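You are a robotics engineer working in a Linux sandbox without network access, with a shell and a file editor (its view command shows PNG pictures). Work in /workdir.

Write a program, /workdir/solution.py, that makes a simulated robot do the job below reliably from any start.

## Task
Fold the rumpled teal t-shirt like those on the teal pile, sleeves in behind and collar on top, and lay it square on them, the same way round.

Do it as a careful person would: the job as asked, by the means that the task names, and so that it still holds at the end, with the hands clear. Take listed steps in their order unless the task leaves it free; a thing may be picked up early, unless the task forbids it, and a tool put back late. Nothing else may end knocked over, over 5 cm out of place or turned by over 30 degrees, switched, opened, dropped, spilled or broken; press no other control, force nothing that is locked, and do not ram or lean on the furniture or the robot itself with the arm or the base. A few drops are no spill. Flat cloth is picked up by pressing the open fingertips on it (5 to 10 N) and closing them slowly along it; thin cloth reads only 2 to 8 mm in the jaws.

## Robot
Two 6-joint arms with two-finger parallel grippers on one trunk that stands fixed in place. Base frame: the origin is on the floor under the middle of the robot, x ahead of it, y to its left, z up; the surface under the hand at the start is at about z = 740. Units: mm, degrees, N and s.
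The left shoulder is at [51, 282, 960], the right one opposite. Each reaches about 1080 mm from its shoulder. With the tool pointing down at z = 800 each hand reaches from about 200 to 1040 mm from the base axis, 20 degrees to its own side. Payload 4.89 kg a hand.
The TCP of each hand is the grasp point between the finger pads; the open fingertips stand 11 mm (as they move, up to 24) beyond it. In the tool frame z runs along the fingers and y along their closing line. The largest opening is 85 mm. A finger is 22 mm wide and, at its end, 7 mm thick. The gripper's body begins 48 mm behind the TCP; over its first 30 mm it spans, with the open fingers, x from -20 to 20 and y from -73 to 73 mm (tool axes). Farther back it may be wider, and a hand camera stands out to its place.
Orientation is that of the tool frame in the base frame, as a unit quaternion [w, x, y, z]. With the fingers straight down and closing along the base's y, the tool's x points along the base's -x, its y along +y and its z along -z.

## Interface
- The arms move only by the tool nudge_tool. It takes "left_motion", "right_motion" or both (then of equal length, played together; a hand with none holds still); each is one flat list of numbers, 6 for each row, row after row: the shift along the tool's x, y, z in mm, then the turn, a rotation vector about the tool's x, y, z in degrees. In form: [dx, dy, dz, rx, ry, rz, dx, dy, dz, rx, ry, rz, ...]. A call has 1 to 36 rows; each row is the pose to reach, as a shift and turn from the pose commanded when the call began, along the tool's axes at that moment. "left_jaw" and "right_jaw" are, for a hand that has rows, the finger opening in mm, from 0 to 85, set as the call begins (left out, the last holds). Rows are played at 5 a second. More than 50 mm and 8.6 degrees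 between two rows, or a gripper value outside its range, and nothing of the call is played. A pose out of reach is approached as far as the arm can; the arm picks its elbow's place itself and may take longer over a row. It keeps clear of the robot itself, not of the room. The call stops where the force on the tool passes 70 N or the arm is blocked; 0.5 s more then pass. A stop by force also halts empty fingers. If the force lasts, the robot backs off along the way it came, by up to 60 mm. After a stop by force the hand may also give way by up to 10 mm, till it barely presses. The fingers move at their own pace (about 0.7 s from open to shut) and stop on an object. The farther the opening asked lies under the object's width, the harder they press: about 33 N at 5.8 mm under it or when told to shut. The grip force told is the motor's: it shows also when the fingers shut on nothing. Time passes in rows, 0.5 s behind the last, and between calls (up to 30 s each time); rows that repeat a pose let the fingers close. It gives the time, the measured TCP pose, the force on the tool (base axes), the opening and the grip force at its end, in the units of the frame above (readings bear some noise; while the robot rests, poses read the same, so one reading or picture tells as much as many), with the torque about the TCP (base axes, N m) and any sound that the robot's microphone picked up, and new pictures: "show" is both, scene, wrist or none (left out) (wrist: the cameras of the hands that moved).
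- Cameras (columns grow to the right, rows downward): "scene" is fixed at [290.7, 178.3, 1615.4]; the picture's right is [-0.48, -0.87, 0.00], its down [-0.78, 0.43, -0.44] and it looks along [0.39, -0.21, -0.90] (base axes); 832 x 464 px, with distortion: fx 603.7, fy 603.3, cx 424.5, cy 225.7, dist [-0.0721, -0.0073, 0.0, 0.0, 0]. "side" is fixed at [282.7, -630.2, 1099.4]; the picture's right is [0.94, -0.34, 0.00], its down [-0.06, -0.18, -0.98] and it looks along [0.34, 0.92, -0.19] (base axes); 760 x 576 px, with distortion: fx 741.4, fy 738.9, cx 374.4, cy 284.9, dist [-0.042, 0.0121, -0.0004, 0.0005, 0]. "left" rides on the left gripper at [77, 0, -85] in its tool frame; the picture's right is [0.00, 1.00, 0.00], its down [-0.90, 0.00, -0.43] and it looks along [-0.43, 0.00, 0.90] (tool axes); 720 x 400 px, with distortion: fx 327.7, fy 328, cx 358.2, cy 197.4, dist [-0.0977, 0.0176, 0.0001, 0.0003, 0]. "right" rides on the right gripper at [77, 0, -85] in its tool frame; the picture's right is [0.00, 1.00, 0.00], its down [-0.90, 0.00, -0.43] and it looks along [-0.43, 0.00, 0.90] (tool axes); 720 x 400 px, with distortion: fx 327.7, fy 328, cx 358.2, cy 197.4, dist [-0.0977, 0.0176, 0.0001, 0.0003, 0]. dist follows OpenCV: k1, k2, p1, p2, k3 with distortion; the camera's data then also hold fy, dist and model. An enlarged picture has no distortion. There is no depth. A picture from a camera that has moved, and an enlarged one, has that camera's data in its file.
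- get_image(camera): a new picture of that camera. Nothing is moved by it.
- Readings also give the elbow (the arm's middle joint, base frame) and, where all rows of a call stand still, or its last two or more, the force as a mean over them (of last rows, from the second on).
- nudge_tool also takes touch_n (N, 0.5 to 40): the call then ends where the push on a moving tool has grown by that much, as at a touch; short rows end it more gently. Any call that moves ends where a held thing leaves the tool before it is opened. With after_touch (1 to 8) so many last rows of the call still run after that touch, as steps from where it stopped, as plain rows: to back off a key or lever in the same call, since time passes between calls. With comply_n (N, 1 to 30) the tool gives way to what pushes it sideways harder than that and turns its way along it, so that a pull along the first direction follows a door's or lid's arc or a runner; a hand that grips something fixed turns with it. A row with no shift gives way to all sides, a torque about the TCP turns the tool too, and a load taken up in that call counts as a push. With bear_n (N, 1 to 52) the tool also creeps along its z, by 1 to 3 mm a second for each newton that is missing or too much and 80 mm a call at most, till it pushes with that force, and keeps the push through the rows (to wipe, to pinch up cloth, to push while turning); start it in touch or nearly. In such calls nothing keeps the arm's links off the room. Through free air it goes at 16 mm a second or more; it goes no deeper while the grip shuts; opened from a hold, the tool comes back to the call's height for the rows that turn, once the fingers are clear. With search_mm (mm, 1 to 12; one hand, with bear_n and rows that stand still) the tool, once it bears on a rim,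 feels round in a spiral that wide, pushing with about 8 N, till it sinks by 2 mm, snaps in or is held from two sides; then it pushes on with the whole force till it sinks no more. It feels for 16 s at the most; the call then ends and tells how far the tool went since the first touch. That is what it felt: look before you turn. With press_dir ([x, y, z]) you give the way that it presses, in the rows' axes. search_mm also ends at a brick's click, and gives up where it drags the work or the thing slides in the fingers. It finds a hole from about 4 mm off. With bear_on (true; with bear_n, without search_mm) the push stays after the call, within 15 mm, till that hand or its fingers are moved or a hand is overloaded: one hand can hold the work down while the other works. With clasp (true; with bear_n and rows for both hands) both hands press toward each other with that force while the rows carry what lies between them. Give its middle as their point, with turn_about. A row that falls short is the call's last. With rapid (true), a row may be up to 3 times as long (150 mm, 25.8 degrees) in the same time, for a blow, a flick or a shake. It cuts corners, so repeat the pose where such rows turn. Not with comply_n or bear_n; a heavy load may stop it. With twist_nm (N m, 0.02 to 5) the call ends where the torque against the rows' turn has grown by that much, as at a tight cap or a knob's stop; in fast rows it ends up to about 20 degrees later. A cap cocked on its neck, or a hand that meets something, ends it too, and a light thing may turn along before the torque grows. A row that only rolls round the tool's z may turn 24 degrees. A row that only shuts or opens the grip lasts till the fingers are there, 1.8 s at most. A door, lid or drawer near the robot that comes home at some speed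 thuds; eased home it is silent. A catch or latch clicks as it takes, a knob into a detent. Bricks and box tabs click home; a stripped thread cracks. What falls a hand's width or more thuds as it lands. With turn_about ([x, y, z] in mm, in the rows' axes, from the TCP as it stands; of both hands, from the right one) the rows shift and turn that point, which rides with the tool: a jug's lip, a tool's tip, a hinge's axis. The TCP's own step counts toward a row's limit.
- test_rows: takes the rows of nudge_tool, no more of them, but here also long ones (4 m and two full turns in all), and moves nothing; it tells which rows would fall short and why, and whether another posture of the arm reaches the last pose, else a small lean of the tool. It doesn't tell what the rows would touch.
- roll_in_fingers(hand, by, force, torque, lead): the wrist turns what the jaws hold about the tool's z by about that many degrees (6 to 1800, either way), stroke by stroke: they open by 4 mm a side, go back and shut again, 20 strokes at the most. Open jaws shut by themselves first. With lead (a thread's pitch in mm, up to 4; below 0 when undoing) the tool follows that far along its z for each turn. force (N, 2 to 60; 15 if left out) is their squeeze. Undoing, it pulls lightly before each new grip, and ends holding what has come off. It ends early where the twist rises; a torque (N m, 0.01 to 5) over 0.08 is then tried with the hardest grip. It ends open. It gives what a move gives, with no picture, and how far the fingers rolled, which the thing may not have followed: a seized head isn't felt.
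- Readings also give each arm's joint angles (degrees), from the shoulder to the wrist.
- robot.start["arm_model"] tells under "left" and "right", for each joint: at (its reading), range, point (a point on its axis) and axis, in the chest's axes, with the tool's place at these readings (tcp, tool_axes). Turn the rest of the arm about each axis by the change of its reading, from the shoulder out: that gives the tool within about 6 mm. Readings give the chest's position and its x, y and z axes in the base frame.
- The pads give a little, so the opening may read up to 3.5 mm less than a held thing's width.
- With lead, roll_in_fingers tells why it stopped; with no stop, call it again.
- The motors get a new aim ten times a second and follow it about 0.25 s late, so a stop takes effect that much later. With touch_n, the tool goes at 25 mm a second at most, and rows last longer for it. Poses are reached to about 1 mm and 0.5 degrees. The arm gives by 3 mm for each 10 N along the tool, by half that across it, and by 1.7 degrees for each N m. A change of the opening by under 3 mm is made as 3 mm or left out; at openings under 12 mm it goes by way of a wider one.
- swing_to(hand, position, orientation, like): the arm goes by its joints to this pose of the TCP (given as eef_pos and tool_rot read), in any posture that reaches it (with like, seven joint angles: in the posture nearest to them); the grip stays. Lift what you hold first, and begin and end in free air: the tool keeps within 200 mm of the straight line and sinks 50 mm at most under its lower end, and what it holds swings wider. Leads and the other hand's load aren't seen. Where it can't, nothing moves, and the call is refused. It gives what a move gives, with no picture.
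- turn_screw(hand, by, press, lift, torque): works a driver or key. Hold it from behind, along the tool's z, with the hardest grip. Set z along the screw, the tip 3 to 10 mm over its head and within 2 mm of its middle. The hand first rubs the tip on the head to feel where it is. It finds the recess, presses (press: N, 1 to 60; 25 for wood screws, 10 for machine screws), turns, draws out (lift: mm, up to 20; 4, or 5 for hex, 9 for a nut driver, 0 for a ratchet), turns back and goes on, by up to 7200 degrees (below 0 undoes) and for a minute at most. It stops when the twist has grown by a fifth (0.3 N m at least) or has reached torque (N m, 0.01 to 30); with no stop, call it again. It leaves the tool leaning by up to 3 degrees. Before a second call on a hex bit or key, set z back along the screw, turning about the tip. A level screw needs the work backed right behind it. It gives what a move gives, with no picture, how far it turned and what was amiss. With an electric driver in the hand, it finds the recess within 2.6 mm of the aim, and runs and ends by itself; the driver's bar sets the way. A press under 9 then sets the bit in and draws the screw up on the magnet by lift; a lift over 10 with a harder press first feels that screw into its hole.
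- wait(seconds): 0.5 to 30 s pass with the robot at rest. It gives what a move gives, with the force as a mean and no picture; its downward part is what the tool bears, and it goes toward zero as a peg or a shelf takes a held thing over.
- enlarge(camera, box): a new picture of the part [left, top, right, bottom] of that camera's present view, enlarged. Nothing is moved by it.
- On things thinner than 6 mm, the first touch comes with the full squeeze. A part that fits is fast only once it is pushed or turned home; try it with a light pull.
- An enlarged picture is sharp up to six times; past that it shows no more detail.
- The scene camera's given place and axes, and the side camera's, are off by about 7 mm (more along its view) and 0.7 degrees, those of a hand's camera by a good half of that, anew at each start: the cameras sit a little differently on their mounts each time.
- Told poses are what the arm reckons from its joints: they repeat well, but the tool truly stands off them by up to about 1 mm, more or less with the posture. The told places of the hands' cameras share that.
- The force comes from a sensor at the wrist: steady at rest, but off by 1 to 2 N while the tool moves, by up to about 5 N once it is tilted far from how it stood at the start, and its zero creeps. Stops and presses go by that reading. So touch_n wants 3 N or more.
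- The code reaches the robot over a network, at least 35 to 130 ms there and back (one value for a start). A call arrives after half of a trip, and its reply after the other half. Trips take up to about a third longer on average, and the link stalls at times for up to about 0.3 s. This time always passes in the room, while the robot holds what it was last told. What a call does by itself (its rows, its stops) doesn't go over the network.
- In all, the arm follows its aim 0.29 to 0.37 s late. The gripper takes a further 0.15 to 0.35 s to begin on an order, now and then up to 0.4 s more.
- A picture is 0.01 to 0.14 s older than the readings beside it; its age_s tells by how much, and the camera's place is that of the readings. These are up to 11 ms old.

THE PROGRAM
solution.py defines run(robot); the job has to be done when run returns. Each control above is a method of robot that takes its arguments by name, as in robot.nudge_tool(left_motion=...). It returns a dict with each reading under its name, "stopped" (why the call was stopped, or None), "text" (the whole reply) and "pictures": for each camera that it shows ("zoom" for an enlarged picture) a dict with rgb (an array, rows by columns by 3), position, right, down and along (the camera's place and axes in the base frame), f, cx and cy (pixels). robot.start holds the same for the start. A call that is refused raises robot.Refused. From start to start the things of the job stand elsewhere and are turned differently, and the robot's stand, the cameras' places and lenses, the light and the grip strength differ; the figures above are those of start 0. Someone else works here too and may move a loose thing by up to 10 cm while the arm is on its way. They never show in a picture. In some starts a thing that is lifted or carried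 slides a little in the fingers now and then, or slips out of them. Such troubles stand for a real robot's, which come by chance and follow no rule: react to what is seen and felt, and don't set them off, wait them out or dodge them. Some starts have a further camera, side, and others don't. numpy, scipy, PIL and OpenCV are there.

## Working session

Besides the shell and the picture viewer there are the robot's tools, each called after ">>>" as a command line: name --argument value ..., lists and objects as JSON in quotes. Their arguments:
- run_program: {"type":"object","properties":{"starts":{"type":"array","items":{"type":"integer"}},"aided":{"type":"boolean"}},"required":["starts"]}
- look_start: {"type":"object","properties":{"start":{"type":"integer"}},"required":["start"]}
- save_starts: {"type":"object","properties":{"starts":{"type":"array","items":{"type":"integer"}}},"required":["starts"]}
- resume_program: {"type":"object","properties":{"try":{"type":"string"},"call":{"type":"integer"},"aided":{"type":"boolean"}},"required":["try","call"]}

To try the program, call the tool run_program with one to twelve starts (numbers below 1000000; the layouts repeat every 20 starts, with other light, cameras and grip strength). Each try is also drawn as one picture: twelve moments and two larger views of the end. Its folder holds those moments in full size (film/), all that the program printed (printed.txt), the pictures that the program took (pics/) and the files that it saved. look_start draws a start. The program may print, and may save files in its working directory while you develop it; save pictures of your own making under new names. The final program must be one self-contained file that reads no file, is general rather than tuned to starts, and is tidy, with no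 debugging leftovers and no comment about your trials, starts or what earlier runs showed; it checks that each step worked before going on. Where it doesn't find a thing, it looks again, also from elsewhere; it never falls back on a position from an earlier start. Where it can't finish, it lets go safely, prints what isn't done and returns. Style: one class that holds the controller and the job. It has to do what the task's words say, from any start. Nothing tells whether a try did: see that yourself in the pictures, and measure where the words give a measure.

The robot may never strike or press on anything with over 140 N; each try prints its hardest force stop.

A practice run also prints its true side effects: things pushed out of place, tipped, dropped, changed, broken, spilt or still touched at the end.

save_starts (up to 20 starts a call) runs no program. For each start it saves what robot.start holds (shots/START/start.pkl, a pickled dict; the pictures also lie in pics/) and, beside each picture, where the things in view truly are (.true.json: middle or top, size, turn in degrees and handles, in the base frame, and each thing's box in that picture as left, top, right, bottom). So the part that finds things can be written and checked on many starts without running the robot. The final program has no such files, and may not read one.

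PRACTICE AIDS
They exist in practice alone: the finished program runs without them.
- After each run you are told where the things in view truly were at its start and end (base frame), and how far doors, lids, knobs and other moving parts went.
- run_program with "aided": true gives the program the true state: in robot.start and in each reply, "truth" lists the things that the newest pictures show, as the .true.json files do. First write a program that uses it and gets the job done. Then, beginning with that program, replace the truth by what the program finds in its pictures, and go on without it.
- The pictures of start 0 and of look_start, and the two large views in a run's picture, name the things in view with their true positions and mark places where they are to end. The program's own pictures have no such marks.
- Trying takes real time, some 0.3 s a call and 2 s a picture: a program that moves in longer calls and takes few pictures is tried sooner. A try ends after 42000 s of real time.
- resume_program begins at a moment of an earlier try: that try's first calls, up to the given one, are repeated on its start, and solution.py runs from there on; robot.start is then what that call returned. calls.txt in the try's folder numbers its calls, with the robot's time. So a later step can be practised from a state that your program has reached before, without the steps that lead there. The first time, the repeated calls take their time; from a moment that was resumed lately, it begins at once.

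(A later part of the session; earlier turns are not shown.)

```bash
cd /workdir; sed -n 1,420p dev/core.py
```

```text
"""Folds a rumpled t-shirt like those on a pile and lays it on them.

The hands go from corner to corner of the shirt, stretching it and laying it out, until
its shoulders lie flat. It is folded in half by the shoulders, lifted along one side fold
and laid on the pile so that both sides turn in behind.

Places on the table are complex numbers, x + iy in the base frame, and headings are
unit complex numbers. Heights count from the table top. A hand's stop is a tuple
(place, height, facing, lean): its camera looks along facing, its jaws close across
that, and its fingers lean from the plumb line toward lean by abs(lean) degrees.
"""
import cv2
import numpy as np
from scipy import ndimage
from scipy.spatial.transform import Rotation

HANDS = ('left', 'right')
SIDE = {'left': 1, 'right': -1}
OTHER = {'left': 'right', 'right': 'left'}

# The arms.
ROW_TIME = 0.2
TOOL_LENGTH, WRIST_OFFSET, WRIST_LINK = 242, 134, 100
STRETCH_LIMIT = 792
REACH, GRIP_REACH = 1055, 1000
ROLL_LIMIT = 160
FINGERS_DOWN = Rotation.from_euler('y', 180, degrees=True)
PINCH_FORCE = 8
GIVE = 0.3                      # mm for each newton along the tool

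# The pictures.
PIXEL = 2                       # mm, in views from above
CAMERA = (77, 0, -85)           # in the tool frame
FINGER_ROW = 234                # the fingers fill a hand's picture below this row
VIEW_MIDDLE = 13                # degrees from the tool's axis to the middle of the rest

# The shirt; its shoulder line is given as (across, along) from the print's lettering.
SHOULDER_LINE = ((0, 226), (78, 245), (120, 235), (160, 224), (200, 210))
SHOULDER_GRIP = (120, 196)      # least and greatest distance from the middle line
COLLAR = (205, 262)             # least and greatest distance from the lettering
SPREAD_COLLAR = 224             # one that is nearer is rolled under
GRIP_TO_COLLAR, GRIP_TO_HEM = 55, 616
HEM_HOLD = 376                  # from the lettering to where a pinch still takes in the hem
FOLDED_HEM_HOLD = 155           # the same at most, with the hem folded up behind the chest
FOUR_PLIES = 5.5                # in the jaws, at least
GATHER = 32                     # so far a wide pinch draws the chest toward itself
HEM_SPAN = 515                  # grips that lie nearer together may be those of the hem
PATS = ((70, -100), (-130, -100), (-130, 100))  # along the pile and away from the free table
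BULGES = (15, 15, 24, 15)       # of a neat outline at the fold, a side, the collar, a side
OPENING = 40
HEAP_INSET, INSET, HEM_INSET = 11, 18, 24       # from a corner's tip to its grip

# The ways on which one hand trails the shirt, as (distance along the heading, height),
# the second for a shirt that hangs short, and about where its other end then lies.
TRAIL, LOW_TRAIL, TAIL = ((-620, 830), (0, 480)), ((-560, 560), (0, 170)), -470
# The ways on which two hands lay it out, from where its lower end comes to lie.
LAY = ((-70, 560), (250, 280), (360, 150))
LONG_LAY = ((-70, 720), (50, 630), (320, 330), (400, 150))

WORK_DEPTH = 410                # the work stays this near the pile's middle, along its heading
PINCH_ROOM = 70                 # free table round a hand that reaches down
CAMERA_ROOM = 60                # and so much more on the side of its camera
WRIST_ROOM = 220                # between two grips, for hands that lean alike
SIDE_REACH = 1070               # from a shoulder, for a hand that leans across the pile
EASY_SHORTFALL = 20             # a pile that is farther out of reach is drawn nearer
LONG_SLIDE = 200                # and past this, little room is left beside it
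LAST_ATTEMPT, LAST_STEP = 490, 650      # s


def unit(vector):
    return np.exp(1j * np.angle(vector))


def turn(degrees):
    return np.exp(1j * np.radians(degrees))


def tool_axes(yaw, lean):
    """The orientation of a hand that is turned by yaw degrees and then leant."""
    return (Rotation.from_rotvec(np.stack([lean.imag, -lean.real, 0 * yaw], -1), degrees=True)
            * Rotation.from_rotvec(np.stack([0 * yaw, 0 * yaw, yaw], -1), degrees=True) * FINGERS_DOWN)


def toward(direction, wanted):
    """A direction or its opposite, whichever lies nearer to the one wanted."""
    return direction if (wanted / direction).real >= 0 else -direction


def rectangle(back, front, half_width):
    """Points round a rectangle that lies along the real axis."""
    return np.array([along + 1j * across for along in np.linspace(back, front, 4)
                     for across in np.linspace(-half_width, half_width, 4)])


def begun_at(way, start):
    """A way of (along, height) that begins at a start farther on, and keeps its slope and end."""
    ends = sorted((way[0][0], way[-1][0]))
    return [(np.clip(along + start - way[0][0], *ends), height) for along, height in way]


def grid(origin, heading, half_length, half_width):
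    """The places of a view's pixels; its rows follow each other along the heading."""
    along = np.arange(-half_length, half_length + 1, PIXEL)
    across = np.arange(-half_width, half_width + 1, PIXEL)
    return origin + heading * (along[:, None] + 1j * across)


def disc(diameter):
    size = 2 * int(diameter / PIXEL / 2) + 1
    return cv2.getStructuringElement(cv2.MORPH_ELLIPSE, (size, size))


def morph(mask, operation, diameter):
    return cv2.morphologyEx(mask.astype(np.uint8), operation, disc(diameter)) > 0


def patches(mask, least_area):
    """The connected parts of a mask, the largest first."""
    labels, _ = ndimage.label(mask)
    areas = np.bincount(labels.ravel())[1:] * PIXEL ** 2
    return [labels == index + 1 for index in np.argsort(-areas) if areas[index] >= least_area]


class ShirtFolder:
    """The controller of both arms, and the job."""

    def __init__(self, robot):
        self.robot = robot
        self.reading = robot.start
        self.shoulder = {hand: complex(*robot.start['arm_model'][hand]['point'][0][:2]) for hand in HANDS}
        self.shoulder_z = robot.start['chest position'][2]
        self.table = 740.0
        self.floor_plan = grid(700, 1, 600, 1100)
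        self.clearance = None
        self.work_side = None
        self.work_middle = 0j
        self.eye = None
        self.eye_error = 0
        self.pile = None
        self.pile_home = None
        self.pile_heading = None
        self.pile_length = None
        self.pile_width = None
        self.pile_top = 40.0
        self.pile_print = None
        self.stamp = None
        self.shirt = None
        self.collar = max(COLLAR)
        self.grips = []
        self.crosswise = False
        self.setbacks = 0

    @property
    def away(self):
        """The direction across the pile, away from the free table."""
        return -1j * self.work_side * self.pile_heading

    # ------------------------------------------------------------------ arms

    def stop_of(self, hand):
        """The stop at which a hand stands."""
        x, y, z = self.reading[hand + '_eef_pos']
        axes = self.axes_of(hand)
        fingers = axes.apply([0, 0, 1])
        lean = np.degrees(np.arccos(np.clip(-fingers[2], -1, 1))) * unit(complex(*fingers[:2]))
        upright = Rotation.from_rotvec([-lean.imag, lean.real, 0], degrees=True) * axes
        return complex(x, y), z - self.table, complex(*upright.apply([-1, 0, 0])[:2]), lean

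    def axes_of(self, hand):
        return Rotation.from_quat(np.roll(self.reading[hand + '_tool_rot'], -1))

    def stretch(self, hand, place, height, lean):
        """How far from its shoulder the forearm has to end."""
        tilt = np.radians(abs(lean))
        level, down = np.sin(tilt) * unit(lean), np.cos(tilt)
        wrist = place - TOOL_LENGTH * level - self.shoulder[hand]
        rise = self.table + height + TOOL_LENGTH * down - self.shoulder_z
        out = np.sqrt(np.maximum(abs(wrist) ** 2 - WRIST_OFFSET ** 2, 1))
        ahead = (level / unit(wrist / (out - 1j * SIDE[hand] * WRIST_OFFSET))).real
        link = WRIST_LINK / np.hypot(ahead, down)
        return np.hypot(out - link * down, rise - link * ahead)

    def outward(self, hand, place):
        return unit(place - self.shoulder[hand])

    def trace(self, hand, stops, at):
        """Positions and orientations along stops; the hand leans outward where it must."""
        keys = []
        for place, height, facing, lean in stops:
            outward = self.outward(hand, place)
            roll = np.clip(np.angle(facing / outward, deg=True), -ROLL_LIMIT, ROLL_LIMIT)
            keys.append((place, height, np.angle(outward, deg=True) + roll, lean))
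        place, height, yaw, lean = (np.interp(at, np.arange(len(keys)), column) for column in zip(*keys))
        leans = lean[:, None] + np.arange(100) * self.outward(hand, place)[:, None]
        stretch = self.stretch(hand, place[:, None], height[:, None], leans)
        lean = leans[np.arange(len(at)), np.maximum(stretch, STRETCH_LIMIT).argmin(1)]
        return np.c_[place.real, place.imag, self.table + height], tool_axes(yaw, lean)

    def rows_to(self, hand, positions, axes):
        undo = self.axes_of(hand).inv()
        return np.c_[undo.apply(positions - self.reading[hand + '_eef_pos']), (undo * axes).as_rotvec(degrees=True)]

    def send(self, rows, jaws=None, **options):
        """Plays rows. A lost grip or a blocked arm is a RuntimeError."""
        for hand, motion in rows.items():
            options[hand + '_motion'] = np.round(motion, 2).ravel().tolist()
        for hand, opening in (jaws or {}).items():
            options[hand + '_jaw'] = opening
        try:
            self.reading = self.robot.nudge_tool(**options)
        except self.robot.Refused as refusal:
            raise RuntimeError(refusal) from refusal
        if self.reading['stopped'] and 'touch_n' not in options:
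            raise RuntimeError(self.reading['stopped'])
        return {hand: dict(picture, rgb=picture['rgb'][:FINGER_ROW])
                for hand, picture in (self.reading.get('pictures') or {}).items()}

    def move(self, *stages, speed=550, ramp=0.0, rest=0, **options):
        """Takes the hands through stages, each a dict of stops, and returns any pictures."""
        stops = {hand: [self.stop_of(hand)] for hand in HANDS if any(hand in stage for stage in stages)}
        for stage in stages:
            for hand, way in stops.items():
                way.append(stage.get(hand, way[-1]))
        fine = np.linspace(0, len(stages), 16 * len(stages) + 1)
        seconds = np.full(len(fine) - 1, 1e-4)
        for hand, way in stops.items():
            positions, axes = self.trace(hand, way, fine)
            turned = np.degrees((axes[:-1].inv() * axes[1:]).magnitude())
            seconds = np.max([seconds, np.linalg.norm(np.diff(positions, axis=0), axis=1) / speed, turned / 90], 0)
        clock = np.r_[0, np.cumsum(seconds)]
        pace = np.ones(int(np.ceil(clock[-1] / ROW_TIME)))
        pace = np.convolve(pace, np.ones(1 + round(ramp / ROW_TIME)))
        at = np.interp(np.cumsum(np.r_[pace, np.zeros(rest)]) / pace.sum() * clock[-1], clock, fine)
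        while len(at):
            aims = {hand: self.trace(hand, way, at[:36]) for hand, way in stops.items()}
            pictures = self.send({hand: self.rows_to(hand, *aim) for hand, aim in aims.items()}, rapid=True, **options)
            # A row that falls short ends the call; the way goes on from there if little is missing.
            missing = np.max([np.linalg.norm(aim[0] - self.reading[hand + '_eef_pos'], axis=1) for hand, aim in aims.items()], 0)
            if self.reading['stopped'] or missing.min() > 35:
                break
            at = at[len(missing) if missing[-1] < missing.min() + 5 else missing.argmin() + 1:]
        for hand, way in stops.items():
            place, height = self.stop_of(hand)[:2]
            if np.hypot(abs(place - way[-1][0]), height - way[-1][1]) > 35:
                raise RuntimeError(f'the {hand} hand fell short')
        return pictures

    def shift(self, shifts, stay=0, **options):
        """Shifts hands by (across the table, up) from where they were told to be."""
        rows = {}
        for hand, (level, up) in shifts.items():
            row = np.r_[self.axes_of(hand).inv().apply([level.real, level.imag, up]), 0, 0, 0]
            rows[hand] = [row] * (1 + stay)
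        return self.send(rows, **options)

    def push(self, hand):
        return self.reading[hand + '_contact_force'][2]

    def parking(self, hand):
        aside = max(360, SIDE[hand] * self.work_middle.imag + 400)
        return complex(390, SIDE[hand] * aside), 420, 1, 0

    def nearer_hand(self, place):
        return min(HANDS, key=lambda hand: abs(place - self.shoulder[hand]))

    def feel_height(self, place, guess):
        """The height of a surface, by a light touch of the shut fingers."""
        hand = self.nearer_hand(place)
        facing = self.outward(hand, place)
        self.move({hand: (place, 200, facing, 0), OTHER[hand]: self.parking(OTHER[hand])},
                  {hand: (place, guess + 65, facing, 0)}, jaws={hand: 0})
        down = self.axes_of(hand).inv().apply([0, 0, -2.4])
        self.send({hand: [np.r_[down * step, 0, 0, 0] for step in range(1, 37)]}, touch_n=4)
        if not self.reading['stopped']:
            raise RuntimeError('no surface was felt where one was seen')
        _, height, _, lean = self.stop_of(hand)
        self.move({hand: (place, 200, facing, 0)})
        return height - self.tip_depth(0, lean)

    @staticmethod
    def tip_depth(opening, lean):
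        """How far the fingertips end below the grasp point."""
        tilt = np.radians(abs(lean))
        return np.interp(opening, (20, 40, 60, 85), (24, 22.6, 18.8, 11)) * np.cos(tilt) + 11 * np.sin(tilt)

    def pinch_stop(self, hand, place, facing, opening, level):
        """The stop with both fingertips on a level, which leans only about their line."""
        outward = self.outward(hand, place)
        for facing in (facing, unit(toward(facing, outward) + outward), outward):
            leans = np.arange(0, 36, 2) * toward(facing, outward)
            fits = self.stretch(hand, place, level + 25, leans) < STRETCH_LIMIT - 4
            if fits.any():
                lean = leans[fits.argmax()]
                return place, level + self.tip_depth(opening, lean), facing, lean
        raise RuntimeError('the shirt lies out of reach')

    def pinch(self, grips, opening=OPENING, level=0):
        """Presses open fingertips on the cloth at each (place, facing) and shuts them."""
        stops = {hand: self.pinch_stop(hand, *grip, opening, level) for hand, grip in grips.items()}
        self.move({hand: (place, height + 70, facing, lean) for hand, (place, height, facing, lean) in stops.items()},
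                  jaws=dict.fromkeys(stops, opening))
        unloaded = {hand: self.push(hand) for hand in stops}
        self.move(stops, speed=200, ramp=0.2)
        for _ in range(3):
            missing = {hand: PINCH_FORCE - (self.push(hand) - unloaded[hand]) for hand in stops}
            shifts = {hand: (0, -GIVE * lack) for hand, lack in missing.items() if not -8 < lack < 3.5}
            if not shifts:
                break
            self.shift(shifts)
        shifts = dict.fromkeys(stops, (0, 0))
        if len(stops) == 2:
            # Jaws that shut along the line between the hands would stretch the cloth.
            for hand, (place, _, facing, _) in stops.items():
                inward = unit(stops[OTHER[hand]][0] - place)
                if abs((inward / facing).imag) > 0.7:
                    shifts[hand] = (inward * opening * 0.3, 0)
        self.shift(shifts, stay=int(any(level for level, _ in shifts.values())), jaws=dict.fromkeys(stops, 0))
        self.grips = [hand for hand in self.grips if hand not in stops] + list(stops)

    def holders(self):
        """The hands that hold cloth, the older grip first."""
        return [hand for hand in self.grips if self.reading[hand + '_grip_width'] > 0.3]

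    def check_grip(self, *hands):
        for hand in hands:
            if hand not in self.holders():
                raise RuntimeError(f'the {hand} hand holds no cloth')

    def release(self, *hands, opening=45):
        """Opens the jaws and draws the fingers back along their own length."""
        self.grips = [hand for hand in self.grips if hand not in hands]
        self.send({hand: [[0] * 6, [0, 0, -25, 0, 0, 0], [0, 0, -70, 0, 0, 0]] for hand in hands},
                  jaws=dict.fromkeys(hands, opening))

    def hoist(self, goal, via=0.5):
        """Stages that lift two hands to their goal, turning the line between them."""
        start = {hand: self.stop_of(hand) for hand in HANDS}
        middles, spans, angles = [], [], []
        for stops in (start, goal):
            line = stops['left'][0] - stops['right'][0]
            middles.append(stops['right'][0] + line / 2)
            spans.append(np.hypot(abs(line), stops['left'][1] - stops['right'][1]))
            angles.append(np.angle(line / 1j, deg=True))
        stages = []
        for part in np.linspace(0, 1, 9)[1:]:
            risen = min(1, part / via * (2 - part / via)) if part < via else 1
            moved = part ** 2 * (3 - 2 * part)
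            middle, span, angle = (pair[0] + (pair[1] - pair[0]) * moved for pair in (middles, spans, angles))
            heights = {hand: start[hand][1] + (goal[hand][1] - start[hand][1]) * risen for hand in HANDS}
            half = np.sqrt(span ** 2 - (heights['left'] - heights['right']) ** 2) / 2
            stage = {}
            for hand in HANDS:
                rolls = [np.angle(stops[hand][2] / self.outward(hand, stops[hand][0]), deg=True) for stops in (start, goal)]
                place = middle + SIDE[hand] * half * 1j * turn(angle)
                facing = self.outward(hand, place) * turn(rolls[0] + (rolls[1] - rolls[0]) * moved)
                stage[hand] = (place, heights[hand], facing, start[hand][3] + (goal[hand][3] - start[hand][3]) * moved)
            stages.append(stage)
        return [*map(self.drawn_in, stages[:-1]), goal]

    def drawn_in(self, stage):
        """A stage of two hands, shifted toward the robot till both can reach it."""
        farther = max(HANDS, key=lambda hand: self.distance(hand, *stage[hand][:2]))
        excess = max(self.distance(farther, *stage[farther][:2]) - REACH, 0)
        back = 1.15 * excess * self.outward(farther, stage[farther][0])
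        return {hand: (place - back, *rest) for hand, (place, *rest) in stage.items()}

    def held_span(self):
        return np.linalg.norm(np.subtract(self.reading['left_eef_pos'], self.reading['right_eef_pos']))

    def tension(self):
        """How hard the cloth draws the hands together."""
        line = np.subtract(self.reading['left_eef_pos'], self.reading['right_eef_pos']) / self.held_span()
        return np.subtract(self.reading['right_contact_force'], self.reading['left_contact_force']) @ line / 2

    def distance(self, hand, place, height):
        return np.hypot(abs(place - self.shoulder[hand]), self.table + height - self.shoulder_z)

    def overreach(self, hand, place, height):
        """By how much a place is too far for a hand, or too near the robot."""
        radius = abs(place - self.shoulder[hand])
        far = self.distance(hand, place, height) - 1010 if height else radius - 890
        return np.max([far, 330 - np.minimum(radius, place.real), self.overshoot(place)], 0)

    def overshoot(self, place):
        """By how much a hand at a place would be too far back on the table."""
        return np.maximum(((place - self.pile) / self.pile_heading).real + 40 - WORK_DEPTH, 0)

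    # ---------------------------------------------------------------- seeing

    def vantage(self, hand, target, height, facing=None):
        """The stop from which a hand's camera, at that height, sees a target most steeply."""
        outward = self.outward(hand, target)
        facing = outward if facing is None else facing
        for lean in np.arange(0, 43, 3) * outward:
            axes = tool_axes(np.angle(facing, deg=True), lean)
            sight = axes.apply([-np.tan(np.radians(VIEW_MIDDLE)), 0, 1])
            x, y, above = sight * height / sight[2] - axes.apply(CAMERA)
            stop = target + complex(x, y), above, facing, lean
            if self.stretch(hand, stop[0], above, lean) < STRETCH_LIMIT:
                break
        return stop

    def look(self, target, facing=None, height=620):
        """A picture from above, by the hand nearest the pile, with both hands empty."""
        stop = self.vantage(self.eye, target, height, facing)
        self.move({self.eye: stop, OTHER[self.eye]: self.parking(OTHER[self.eye])}, rest=2)
        picture = self.robot.get_image(camera=self.eye)['pictures'][self.eye]
        error = self.eye_error * stop[2]
        position = np.subtract(picture['position'], [error.real, error.imag, 0])
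        return [dict(picture, position=position, rgb=picture['rgb'][:FINGER_ROW])]

    def top_view(self, pictures, places, height):
        """The colours at places of a level plane, from the steepest picture; black if unseen."""
        view = np.zeros(places.shape + (3,), np.float32)
        steepest = np.zeros(places.shape, np.float32)
        for picture in pictures:
            rays = (np.dstack([places.real, places.imag, np.full(places.shape, self.table + height)])
                    - picture['position']).astype(np.float32)
            depth = np.maximum(rays @ np.float32(picture['along']), 1)
            x, y = rays @ np.float32(picture['right']) / depth, rays @ np.float32(picture['down']) / depth
```

```bash
cd /workdir; sed -n 420,800p dev/core.py
```

```text
            x, y = rays @ np.float32(picture['right']) / depth, rays @ np.float32(picture['down']) / depth
            square = np.minimum(x * x + y * y, 3)
            lens = 1 + picture['dist'][0] * square + picture['dist'][1] * square ** 2
            column = picture['f'] * x * lens + picture['cx']
            row = picture['fy'] * y * lens + picture['cy']
            steepness = -rays[..., 2] / np.linalg.norm(rays, axis=2)
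            rows, columns, _ = picture['rgb'].shape
            better = (column > 1) & (column < columns - 2) & (row > 1) & (row < rows - 2) & (steepness > steepest)
            colours = cv2.GaussianBlur(picture['rgb'], (0, 0), 0.7)
            view[better] = cv2.remap(colours, np.float32(column), np.float32(row), cv2.INTER_LINEAR)[better]
            steepest[better] = steepness[better]
        return view

    @staticmethod
    def cloth_and_ink(view):
        """Where a view shows teal cloth, and how strongly that is printed on."""
        red, green, blue = np.moveaxis(view + 4, 2, 0)
        teal = morph((green ** 2 > 1.33 * red * blue) & (blue > 1.2 * red) & (blue < 1.3 * green), cv2.MORPH_OPEN, 4)
        if not teal.any():
            return teal, np.zeros(teal.shape, np.float32)
        cloth = morph(teal, cv2.MORPH_CLOSE, 16)
        holes = ndimage.binary_fill_holes(cloth) & ~cloth
        cloth |= holes & ~morph(morph(holes, cv2.MORPH_OPEN, 28), cv2.MORPH_DILATE, 12)
        ink = (red - np.median(red[teal] / green[teal]) * green) / np.median(green[teal])
        return cloth, np.float32(np.clip((ink - 0.15) / 0.4, 0, 1) * morph(cloth, cv2.MORPH_ERODE, 12))

    def off_pile(self, places):
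        """How far places lie outside the pile."""
        local = (places - self.pile) / self.pile_heading
        return np.maximum(abs(local.real) - self.pile_length / 2, abs(local.imag) - self.pile_width / 2)

    def see_shirt(self, pictures, places):
        """The masks of the loose shirt, of its print, and of places where it could lie unseen."""
        view = self.top_view(pictures, places, 4)
        cloth, ink = self.cloth_and_ink(view)
        hidden = (self.off_pile(places) < 15) | ~view.any(2)
        found = patches(morph(cloth & ~hidden, cv2.MORPH_OPEN, 8), 1500)
        shirt = found[0] if found else np.zeros_like(cloth)
        return shirt, ink * shirt, hidden

    @staticmethod
    def box(points):
        """Middle, direction, length and width of the least rectangle round points."""
        middle, sides, angle = cv2.minAreaRect(np.float32(np.c_[points.real, points.imag]))
        return complex(*middle), turn(angle if sides[0] > sides[1] else angle + 90), max(sides), min(sides)

    def measure_pile(self, near):
        """Notes the pile's place, size and heading, and the print on it."""
        for _ in range(2):
            pictures = self.look(near, self.pile_heading)
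            places = grid(near, 1, 330, 330)
            cloth, ink = self.cloth_and_ink(self.top_view(pictures, places, self.pile_top - 10))
            found = patches(morph(cloth, cv2.MORPH_OPEN, 8), 40000)
            if not found:
                raise RuntimeError('the pile is not where it was seen')
            cloth = min(found, key=lambda patch: abs(places[patch].mean() - near))
            middle, heading, length, width = self.box(places[cloth])
            settled, near = abs(middle - near) < 20, middle
            if settled:
                break
        # The print's lines of text lie square to the heading, and its logo toward the collar.
        printed = (ink > 0.3) & cloth
        marks, weights = places[printed] - middle, ink[printed]

        def profile(direction):
            counts = np.histogram((marks / direction).real, np.arange(-200, 201), weights=weights)[0]
            return ndimage.gaussian_filter1d(counts, 1.5)

        heading = max(heading * turn(np.arange(-6, 6.1, 0.25)), key=lambda direction: (profile(direction) ** 2).sum())
        text = ndimage.gaussian_filter1d(profile(heading), 8).argmax() - 200
        if sum(np.percentile((marks / heading).real, (2, 98))) < 2 * text:
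            heading, text = -heading, -text
        local = marks / heading
        across = np.percentile(local.imag[abs(local.real - text) < 15], (1, 99)).mean()
        places = grid(middle + heading * complex(text, across), heading, 140, 140)
        stamp = self.cloth_and_ink(self.top_view(pictures, places, self.pile_top))[1]
        self.stamp = stamp * (abs(grid(-40, 1, 140, 140)) < 125)
        self.pile, self.pile_heading, self.pile_print = middle, heading, complex(text, across)
        self.pile_length, self.pile_width = length, width

    def see_pile(self, facing, spread=30):
        """Where the pile lies going by the print on top, its heading, and how well that matches."""
        places = grid(self.pile + self.pile_heading * self.pile_print, self.pile_heading, 200, 200)
        ink = self.cloth_and_ink(self.top_view(self.look(self.pile, facing), places, self.pile_top))[1]
        lettering, heading, score = self.match_print(places, ink, spread)
        return lettering - heading * self.pile_print, heading, score

    def find_pile_again(self):
        """Follows the pile if it has been moved."""
        for facing in (self.pile_heading, self.away):
            middle, heading, score = self.see_pile(facing)
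            if score > 0.6:
                self.pile, self.pile_heading = middle, heading
                return
        raise RuntimeError('the top of the pile is not seen')

    def match_print(self, places, ink, spread=30):
        """Place and heading of the print's lettering in a view, and how well it matches."""
        ink = cv2.GaussianBlur(ink, (0, 0), 1.3)
        stamp = cv2.GaussianBlur(np.float32(self.stamp), (0, 0), 1.3)
        half = len(stamp) // 2
        padded = np.pad(ink, half)

        def match(angle):
            turned = cv2.warpAffine(stamp, cv2.getRotationMatrix2D((half, half), angle, 1), stamp.shape)
            overlap = cv2.matchTemplate(padded, turned, cv2.TM_CCORR)
            row, column = np.unravel_index(overlap.argmax(), overlap.shape)
            seen = padded[row:row + len(stamp), column:column + len(stamp)]
            return overlap.max() / (np.linalg.norm(turned) * np.linalg.norm(seen) + 1e-6), angle, places[row, column]

        angle = max(map(match, np.arange(-spread, spread + 1, 3.0)))[1]
        score, angle, place = max(map(match, angle + np.arange(-2, 2.1, 0.5)))
        return place, unit(places[1, 0] - places[0, 0]) * turn(angle), score

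    def outline(self, pictures, places):
        """The shirt's points, and how blunt it is at each: the share of cloth round the point."""
        cloth, ink, hidden = self.see_shirt(pictures, places)
        around = np.float32(disc(80))
        share = cv2.filter2D(np.float32(cloth | morph(hidden, cv2.MORPH_DILATE, 8)), -1, around / around.sum())
        printed = cv2.filter2D(ink, -1, around) * PIXEL ** 2 > 60
        return places[cloth], (share + 0.2 * printed)[cloth]

    def find_corner(self, picture, near):
        """The sharpest corner of the shirt's outline near a place, and the way into the cloth."""
        points, bluntness = self.outline([picture], grid(near, 1, 160, 160))
        cost = bluntness + 0.05 * (abs(points - near) / 60) ** 4
        if cost.min(initial=1) > 0.7:
            raise RuntimeError('no corner shows')
        tip = points[cost.argmin()]
        return tip, unit(points[abs(points - tip) < 55].mean() - tip)

    def view_end(self, hand, near, direction, facing):
        """The shirt's points in a view round a place, and its corner that lies farthest in a
        direction; with no shirt in view, the view's opposite rim stands for that corner."""
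        pictures = self.move({hand: self.vantage(hand, near, 580, facing)}, rest=1, show='wrist', jaws={hand: OPENING})
        points, bluntness = self.outline([pictures[hand]], grid(near, direction, 400, 440))
        cost = bluntness - ((points - near) / direction).real / 300
        return points, points[cost.argmin()] if len(points) else near - 250 * direction

    def see_end(self, hand, near, direction):
        """Like view_end, from views that follow the shirt's end till it lies well inside."""
        for _ in range(3):
            points, tip = self.view_end(hand, near, direction, -direction)
            beyond = ((tip - near) / direction).real
            if -150 < beyond < 160:
                return points, tip
            near += beyond * direction
        raise RuntimeError('the end of the shirt is not seen')

    @staticmethod
    def find_hem(points, mark, direction):
        """Each hand's corner, if points end beyond a mark in a broad, straight edge."""
        corners = [points[(points / (direction * turn(angle))).real.argmax()] for angle in (45, -45)]
        edge = corners[1] - corners[0]
        bulge = ((points - corners[0]) / unit(edge)).imag.max()
        if 330 < abs(edge) < 560 and bulge < 40 and all(((corner - mark) / direction).real > 0 for corner in corners):
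            return dict(zip(HANDS, sorted(corners, key=lambda corner: -corner.imag)))
        return None

    def measure_shirt(self, near, heading, facing):
        """The shirt's points, and the frame of its lettering if the print lies flat on top."""
        places = grid(near, heading, 300, 400)
        cloth, ink, _ = self.see_shirt(self.look(near, toward(facing, self.outward(self.eye, near))), places)
        if not cloth.any():
            raise RuntimeError('the shirt is not where it was laid')
        *frame, score = self.match_print(places, ink)
        return places[cloth], frame if score > 0.6 else None

    def lies_face_down(self, chest):
        """Whether the fixed camera shows plain cloth where the print should lie."""
        picture = self.robot.get_image(camera='scene')['pictures']['scene']
        cloth, ink = self.cloth_and_ink(self.top_view([picture], grid(chest, 1, 160, 160), 4))
        return cloth.mean() > 0.5 and ink.sum() * PIXEL ** 2 < 1000

    # ------------------------------------------------------------- the table

    def scan(self):
        """Pictures of the table, and the masks of the shirt and of the pile in the floor plan."""
        start = {hand: self.stop_of(hand)[0] for hand in HANDS}
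        places = self.floor_plan
        pictures = []
        for aside in (0, 35):
            facings = {hand: turn(aside * SIDE[hand]) for hand in HANDS}
            for ahead, lean in ((300, 0), (500, 20), (560, 38)):
                stage = {hand: (complex(min(ahead, place.real), place.imag), 600, facings[hand], lean * facings[hand])
                         for hand, place in start.items()}
                pictures += self.move(stage, rest=2, show='wrist').values()
            cloth = self.cloth_and_ink(self.top_view(pictures, places, 10))[0]
            found = patches(morph(cloth, cv2.MORPH_OPEN, 30), 20000)[:2]
            if len(found) == 2:
                return pictures, *sorted(found, key=lambda patch: patch.sum() / np.prod(self.box(places[patch])[2:]))
        raise RuntimeError('the shirt and the pile were not both found')

    def survey(self):
        """Finds the pile, the shirt and the free part of the table."""
        places = self.floor_plan
        pictures, heap, pile = self.scan()
        shirt = places[heap].mean()
        self.eye = self.nearer_hand(places[pile].mean())
        self.measure_pile(places[pile].mean())
        self.map_table(pictures, heap)
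        if max(self.overreach(hand, self.work_middle, 0) for hand in HANDS) > 120:
            raise RuntimeError('the free table is not within reach of both hands')
        bare = (self.clearance > 60) & ~morph(heap, cv2.MORPH_DILATE, 200)
        self.table += self.feel_height(places[bare][abs(places[bare] - shirt).argmin()], 0)
        self.pile_top = self.feel_height(self.pile - 100 * self.pile_heading, self.pile_top + 20)
        self.adjust_eye()
        self.shirt = shirt

    def adjust_eye(self):
        """Finds how far the camera's pictures lie off, from two views of the pile's print."""
        self.measure_pile(self.pile)
        middle, heading, score = self.see_pile(self.away, spread=3)
        if score > 0.7:
            shift = middle - self.pile + (heading - self.pile_heading) * self.pile_print
            error = shift / (self.away - self.pile_heading)
            self.eye_error += error
            self.pile -= error * self.pile_heading

    def map_table(self, pictures, heap):
        """Notes how far each place lies inside the bare table beside the pile."""
        places = self.floor_plan
        contours = []
        for picture in pictures:
            colour = np.log(cv2.GaussianBlur(np.float32(picture['rgb']), (0, 0), 1.2) + 20)
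            contours.append(dict(picture, rgb=1 - cv2.morphologyEx(colour, cv2.MORPH_GRADIENT, np.ones((3, 3)))))
        bare = self.top_view(contours, places, 0).min(2) > 0.93
        brightness = self.top_view(pictures, places, 0).mean(2)
        bare &= brightness > 0.45 * np.median(brightness[bare & morph(heap, cv2.MORPH_DILATE, 200)])
        local = (places - self.pile) / self.pile_heading
        self.work_side = 1 if local[heap].mean().imag > 0 else -1
        beside = (local.real < WORK_DEPTH) & (local.imag * self.work_side > self.pile_width / 2)
        free = morph((bare | morph(heap, cv2.MORPH_DILATE, 70)) & beside, cv2.MORPH_OPEN, 150)
        free = ndimage.binary_fill_holes(max(patches(free, 0), key=lambda patch: (patch & heap).sum()))
        self.clearance = PIXEL * (ndimage.distance_transform_edt(free) - ndimage.distance_transform_edt(~free))
        self.work_middle = places[self.clearance > 0.9 * self.clearance.max()].mean()

    def room(self, places):
        """How far places lie inside the free table."""
        cells = (places - self.floor_plan[0, 0]) / PIXEL
        return ndimage.map_coordinates(self.clearance, [cells.real, cells.imag], order=0, cval=-200)

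    def plan(self, cloth, reaches, angles, slide=0):
        """Origin and heading, at one of the angles to the pile's, at which points of cloth lie
        on free table, clear of the pile and its slide, and the hands reach their (hand, point,
        height); height 0 stands for a pinch."""
        origins = self.floor_plan[::8, ::8][self.clearance[::8, ::8] > -40]
        best = (np.inf,)
        for angle in angles:
            heading = self.pile_heading * turn(angle)
            places = origins[:, None] + heading * cloth
            room = self.room(places)
            cost = (np.maximum(30 - room, 0) ** 2).mean(1) * 4 - np.minimum(room.min(1), 100)
            cost += 3 * np.maximum(15 - self.off_pile(places + slide * self.away).min(1), 0) ** 2
            cost += 3 * abs(angle - np.mean(angles)) + 0.3 * abs(origins)
            for hand, point, height in reaches:
                cost += self.overreach(hand, origins + heading * point, height) ** 2
                if not height:
                    cost += np.maximum(PINCH_ROOM - self.room(origins + heading * point), 0) ** 2
            best = min(best, (cost.min(), angle, cost.argmin()))
        return origins[best[2]], self.pile_heading * turn(best[1])

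    def abreast(self, origin, heading, way, span, sense=1):
        """Stages that take two hands along a way, side by side and within their reach; with
        a sense of -1 the left hand is on the right of the way."""
        facing = heading * sense
        stages = []
        for along, height, *lean in way:
            places = {hand: origin + heading * along + 0.5j * SIDE[hand] * facing * span for hand in HANDS}
            back = max(map(self.overshoot, places.values())) * self.pile_heading
            stages.append(self.drawn_in({hand: (place - back, height, facing, sum(lean) * heading) for hand, place in places.items()}))
        return stages

    # ------------------------------------------------------------- spreading

    def take_corners(self, tips, first_inset=INSET):
        """Has each hand look closely at its corner and pinch it, till the grips hold."""
        for inset in (first_inset, first_inset + 8, 35):
            pictures = self.move({hand: self.vantage(hand, tip, 340) for hand, tip in tips.items()},
                                 rest=1, show='wrist', jaws=dict.fromkeys(tips, OPENING))
            grips = {}
            for hand in tips:
                tips[hand], inward = self.find_corner(pictures[hand], tips[hand])
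                outward = self.outward(hand, tips[hand])
                far = self.overreach(hand, tips[hand], 0) > 30
                grips[hand] = (tips[hand] + inset * inward, outward if far else toward(inward, outward - 1j * SIDE[hand]))
            self.pinch(grips)
            tips = {hand: tip for hand, tip in tips.items() if hand not in self.holders()}
            if not tips:
                return
            self.release(*tips)
        raise RuntimeError('a corner was not gripped')

    def take_heap(self):
        """With empty hands, takes the corner that sticks out most from the shirt."""
        places = grid(self.work_middle, 1, 560, 600)
        for near in (self.shirt, self.work_middle + 180 * self.pile_heading, self.work_middle - 180 * self.pile_heading):
            points, bluntness = self.outline(self.look(near), places)
            if len(points) and abs(points.mean() - near) > 60:
                points, bluntness = self.outline(self.look(points.mean()), places)
            if len(points):
                break
        else:
            return self.take_from_pile()
        self.shirt = points.mean()
        distance = np.min([abs(points - shoulder) for shoulder in self.shoulder.values()], 0)
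        awkward = (distance > GRIP_REACH) | (self.room(points) < -15)
        return self.take_first(points[(bluntness + 0.2 * awkward).argmin()])

    def take_first(self, tip):
        """With empty hands, takes a corner; after a setback the other hand has its turn."""
        hands = [hand for hand in (self.eye, OTHER[self.eye]) if abs(tip - self.shoulder[hand]) < GRIP_REACH]
        hand = hands[self.setbacks % len(hands)] if hands else self.nearer_hand(tip)
        self.move({OTHER[hand]: self.parking(OTHER[hand])})
        self.take_corners({hand: tip}, HEAP_INSET)

    def take_from_pile(self):
        """Takes hold of the shirt that lies on the pile, by a shoulder."""
        place = self.pile + self.pile_heading * (self.pile_length / 2 - 45) - 85 * self.away
        self.move({self.eye: (place, 200, self.pile_heading, 0), OTHER[self.eye]: self.parking(OTHER[self.eye])})
        self.pinch({self.eye: (place, self.pile_heading)}, level=self.pile_top + 6)
        self.check_grip(self.eye)

    def take_second(self, hand, tip):
        """Takes a corner with the free hand; the other gives it room, or lets go."""
        anchor = OTHER[hand]
        place, height, facing, _ = self.stop_of(anchor)
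        aside = max(120 - SIDE[anchor] * (place - tip).imag, 0)
        place += 1j * SIDE[anchor] * aside
        if aside > 130 or abs(place - tip) < 250:
            self.release(anchor)
            self.move({anchor: self.parking(anchor)})
        elif aside:
            self.move({anchor: (place, height + aside, facing, 0)})
        self.take_corners({hand: tip})

    def trail(self, hand):
        """Trails the shirt over the table from one hand; returns the corner at its other end."""
        free = OTHER[hand]
        reaches = [(hand, *stop) for stop in TRAIL] + [(free, TAIL, 0)]
        origin, heading = self.plan(rectangle(TAIL - 70, -10, 90), reaches, SIDE[hand] * np.arange(5, 86, 10))
        self.shirt = origin + heading * TAIL / 2
        near = origin + heading * TAIL
        for trail in (TRAIL, LOW_TRAIL):
            place, height, facing, _ = self.stop_of(hand)
            way = [{hand: (origin + heading * along, height, 1, 0)} for along, height in trail]
            self.move({hand: (place, max(height, 300), facing, 0), free: self.parking(free)}, way[0], ramp=0.4, rest=2)
            self.check_grip(hand)
            self.move(way[1], speed=380, ramp=0.2)
            tip = self.view_end(free, near, -heading, toward(1j * heading, self.outward(free, near)))[1]
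            if abs(tip - origin) > 260:
                break
        return tip

    def take_tail(self):
        """With one hand holding, takes the shirt's other end."""
        hand, = self.holders()
        self.take_second(OTHER[hand], self.trail(hand))
        self.crosswise = True

    def unfold(self, on_pile):
        """Takes a true corner of a folded shirt: the one that trails behind another grip."""
        if on_pile:
            self.take_from_pile()
        else:
            self.take_heap()
        hand, = self.holders()
        tip = self.trail(hand)
        place, _, facing, _ = self.stop_of(hand)
        self.move({hand: (place, 130, facing, 0)})
        self.release(hand)
        self.setbacks = 0
        self.take_first(tip)

    def pull_taut(self, stage_at, step):
        """Lifts the shirt with both hands and draws them apart; returns the taut span."""
        span = self.held_span() - 25
        self.move(*self.hoist(stage_at(span)), speed=450, ramp=0.4, rest=1)
        slack = self.tension()
        while span < 780:
            self.check_grip(*HANDS)
```

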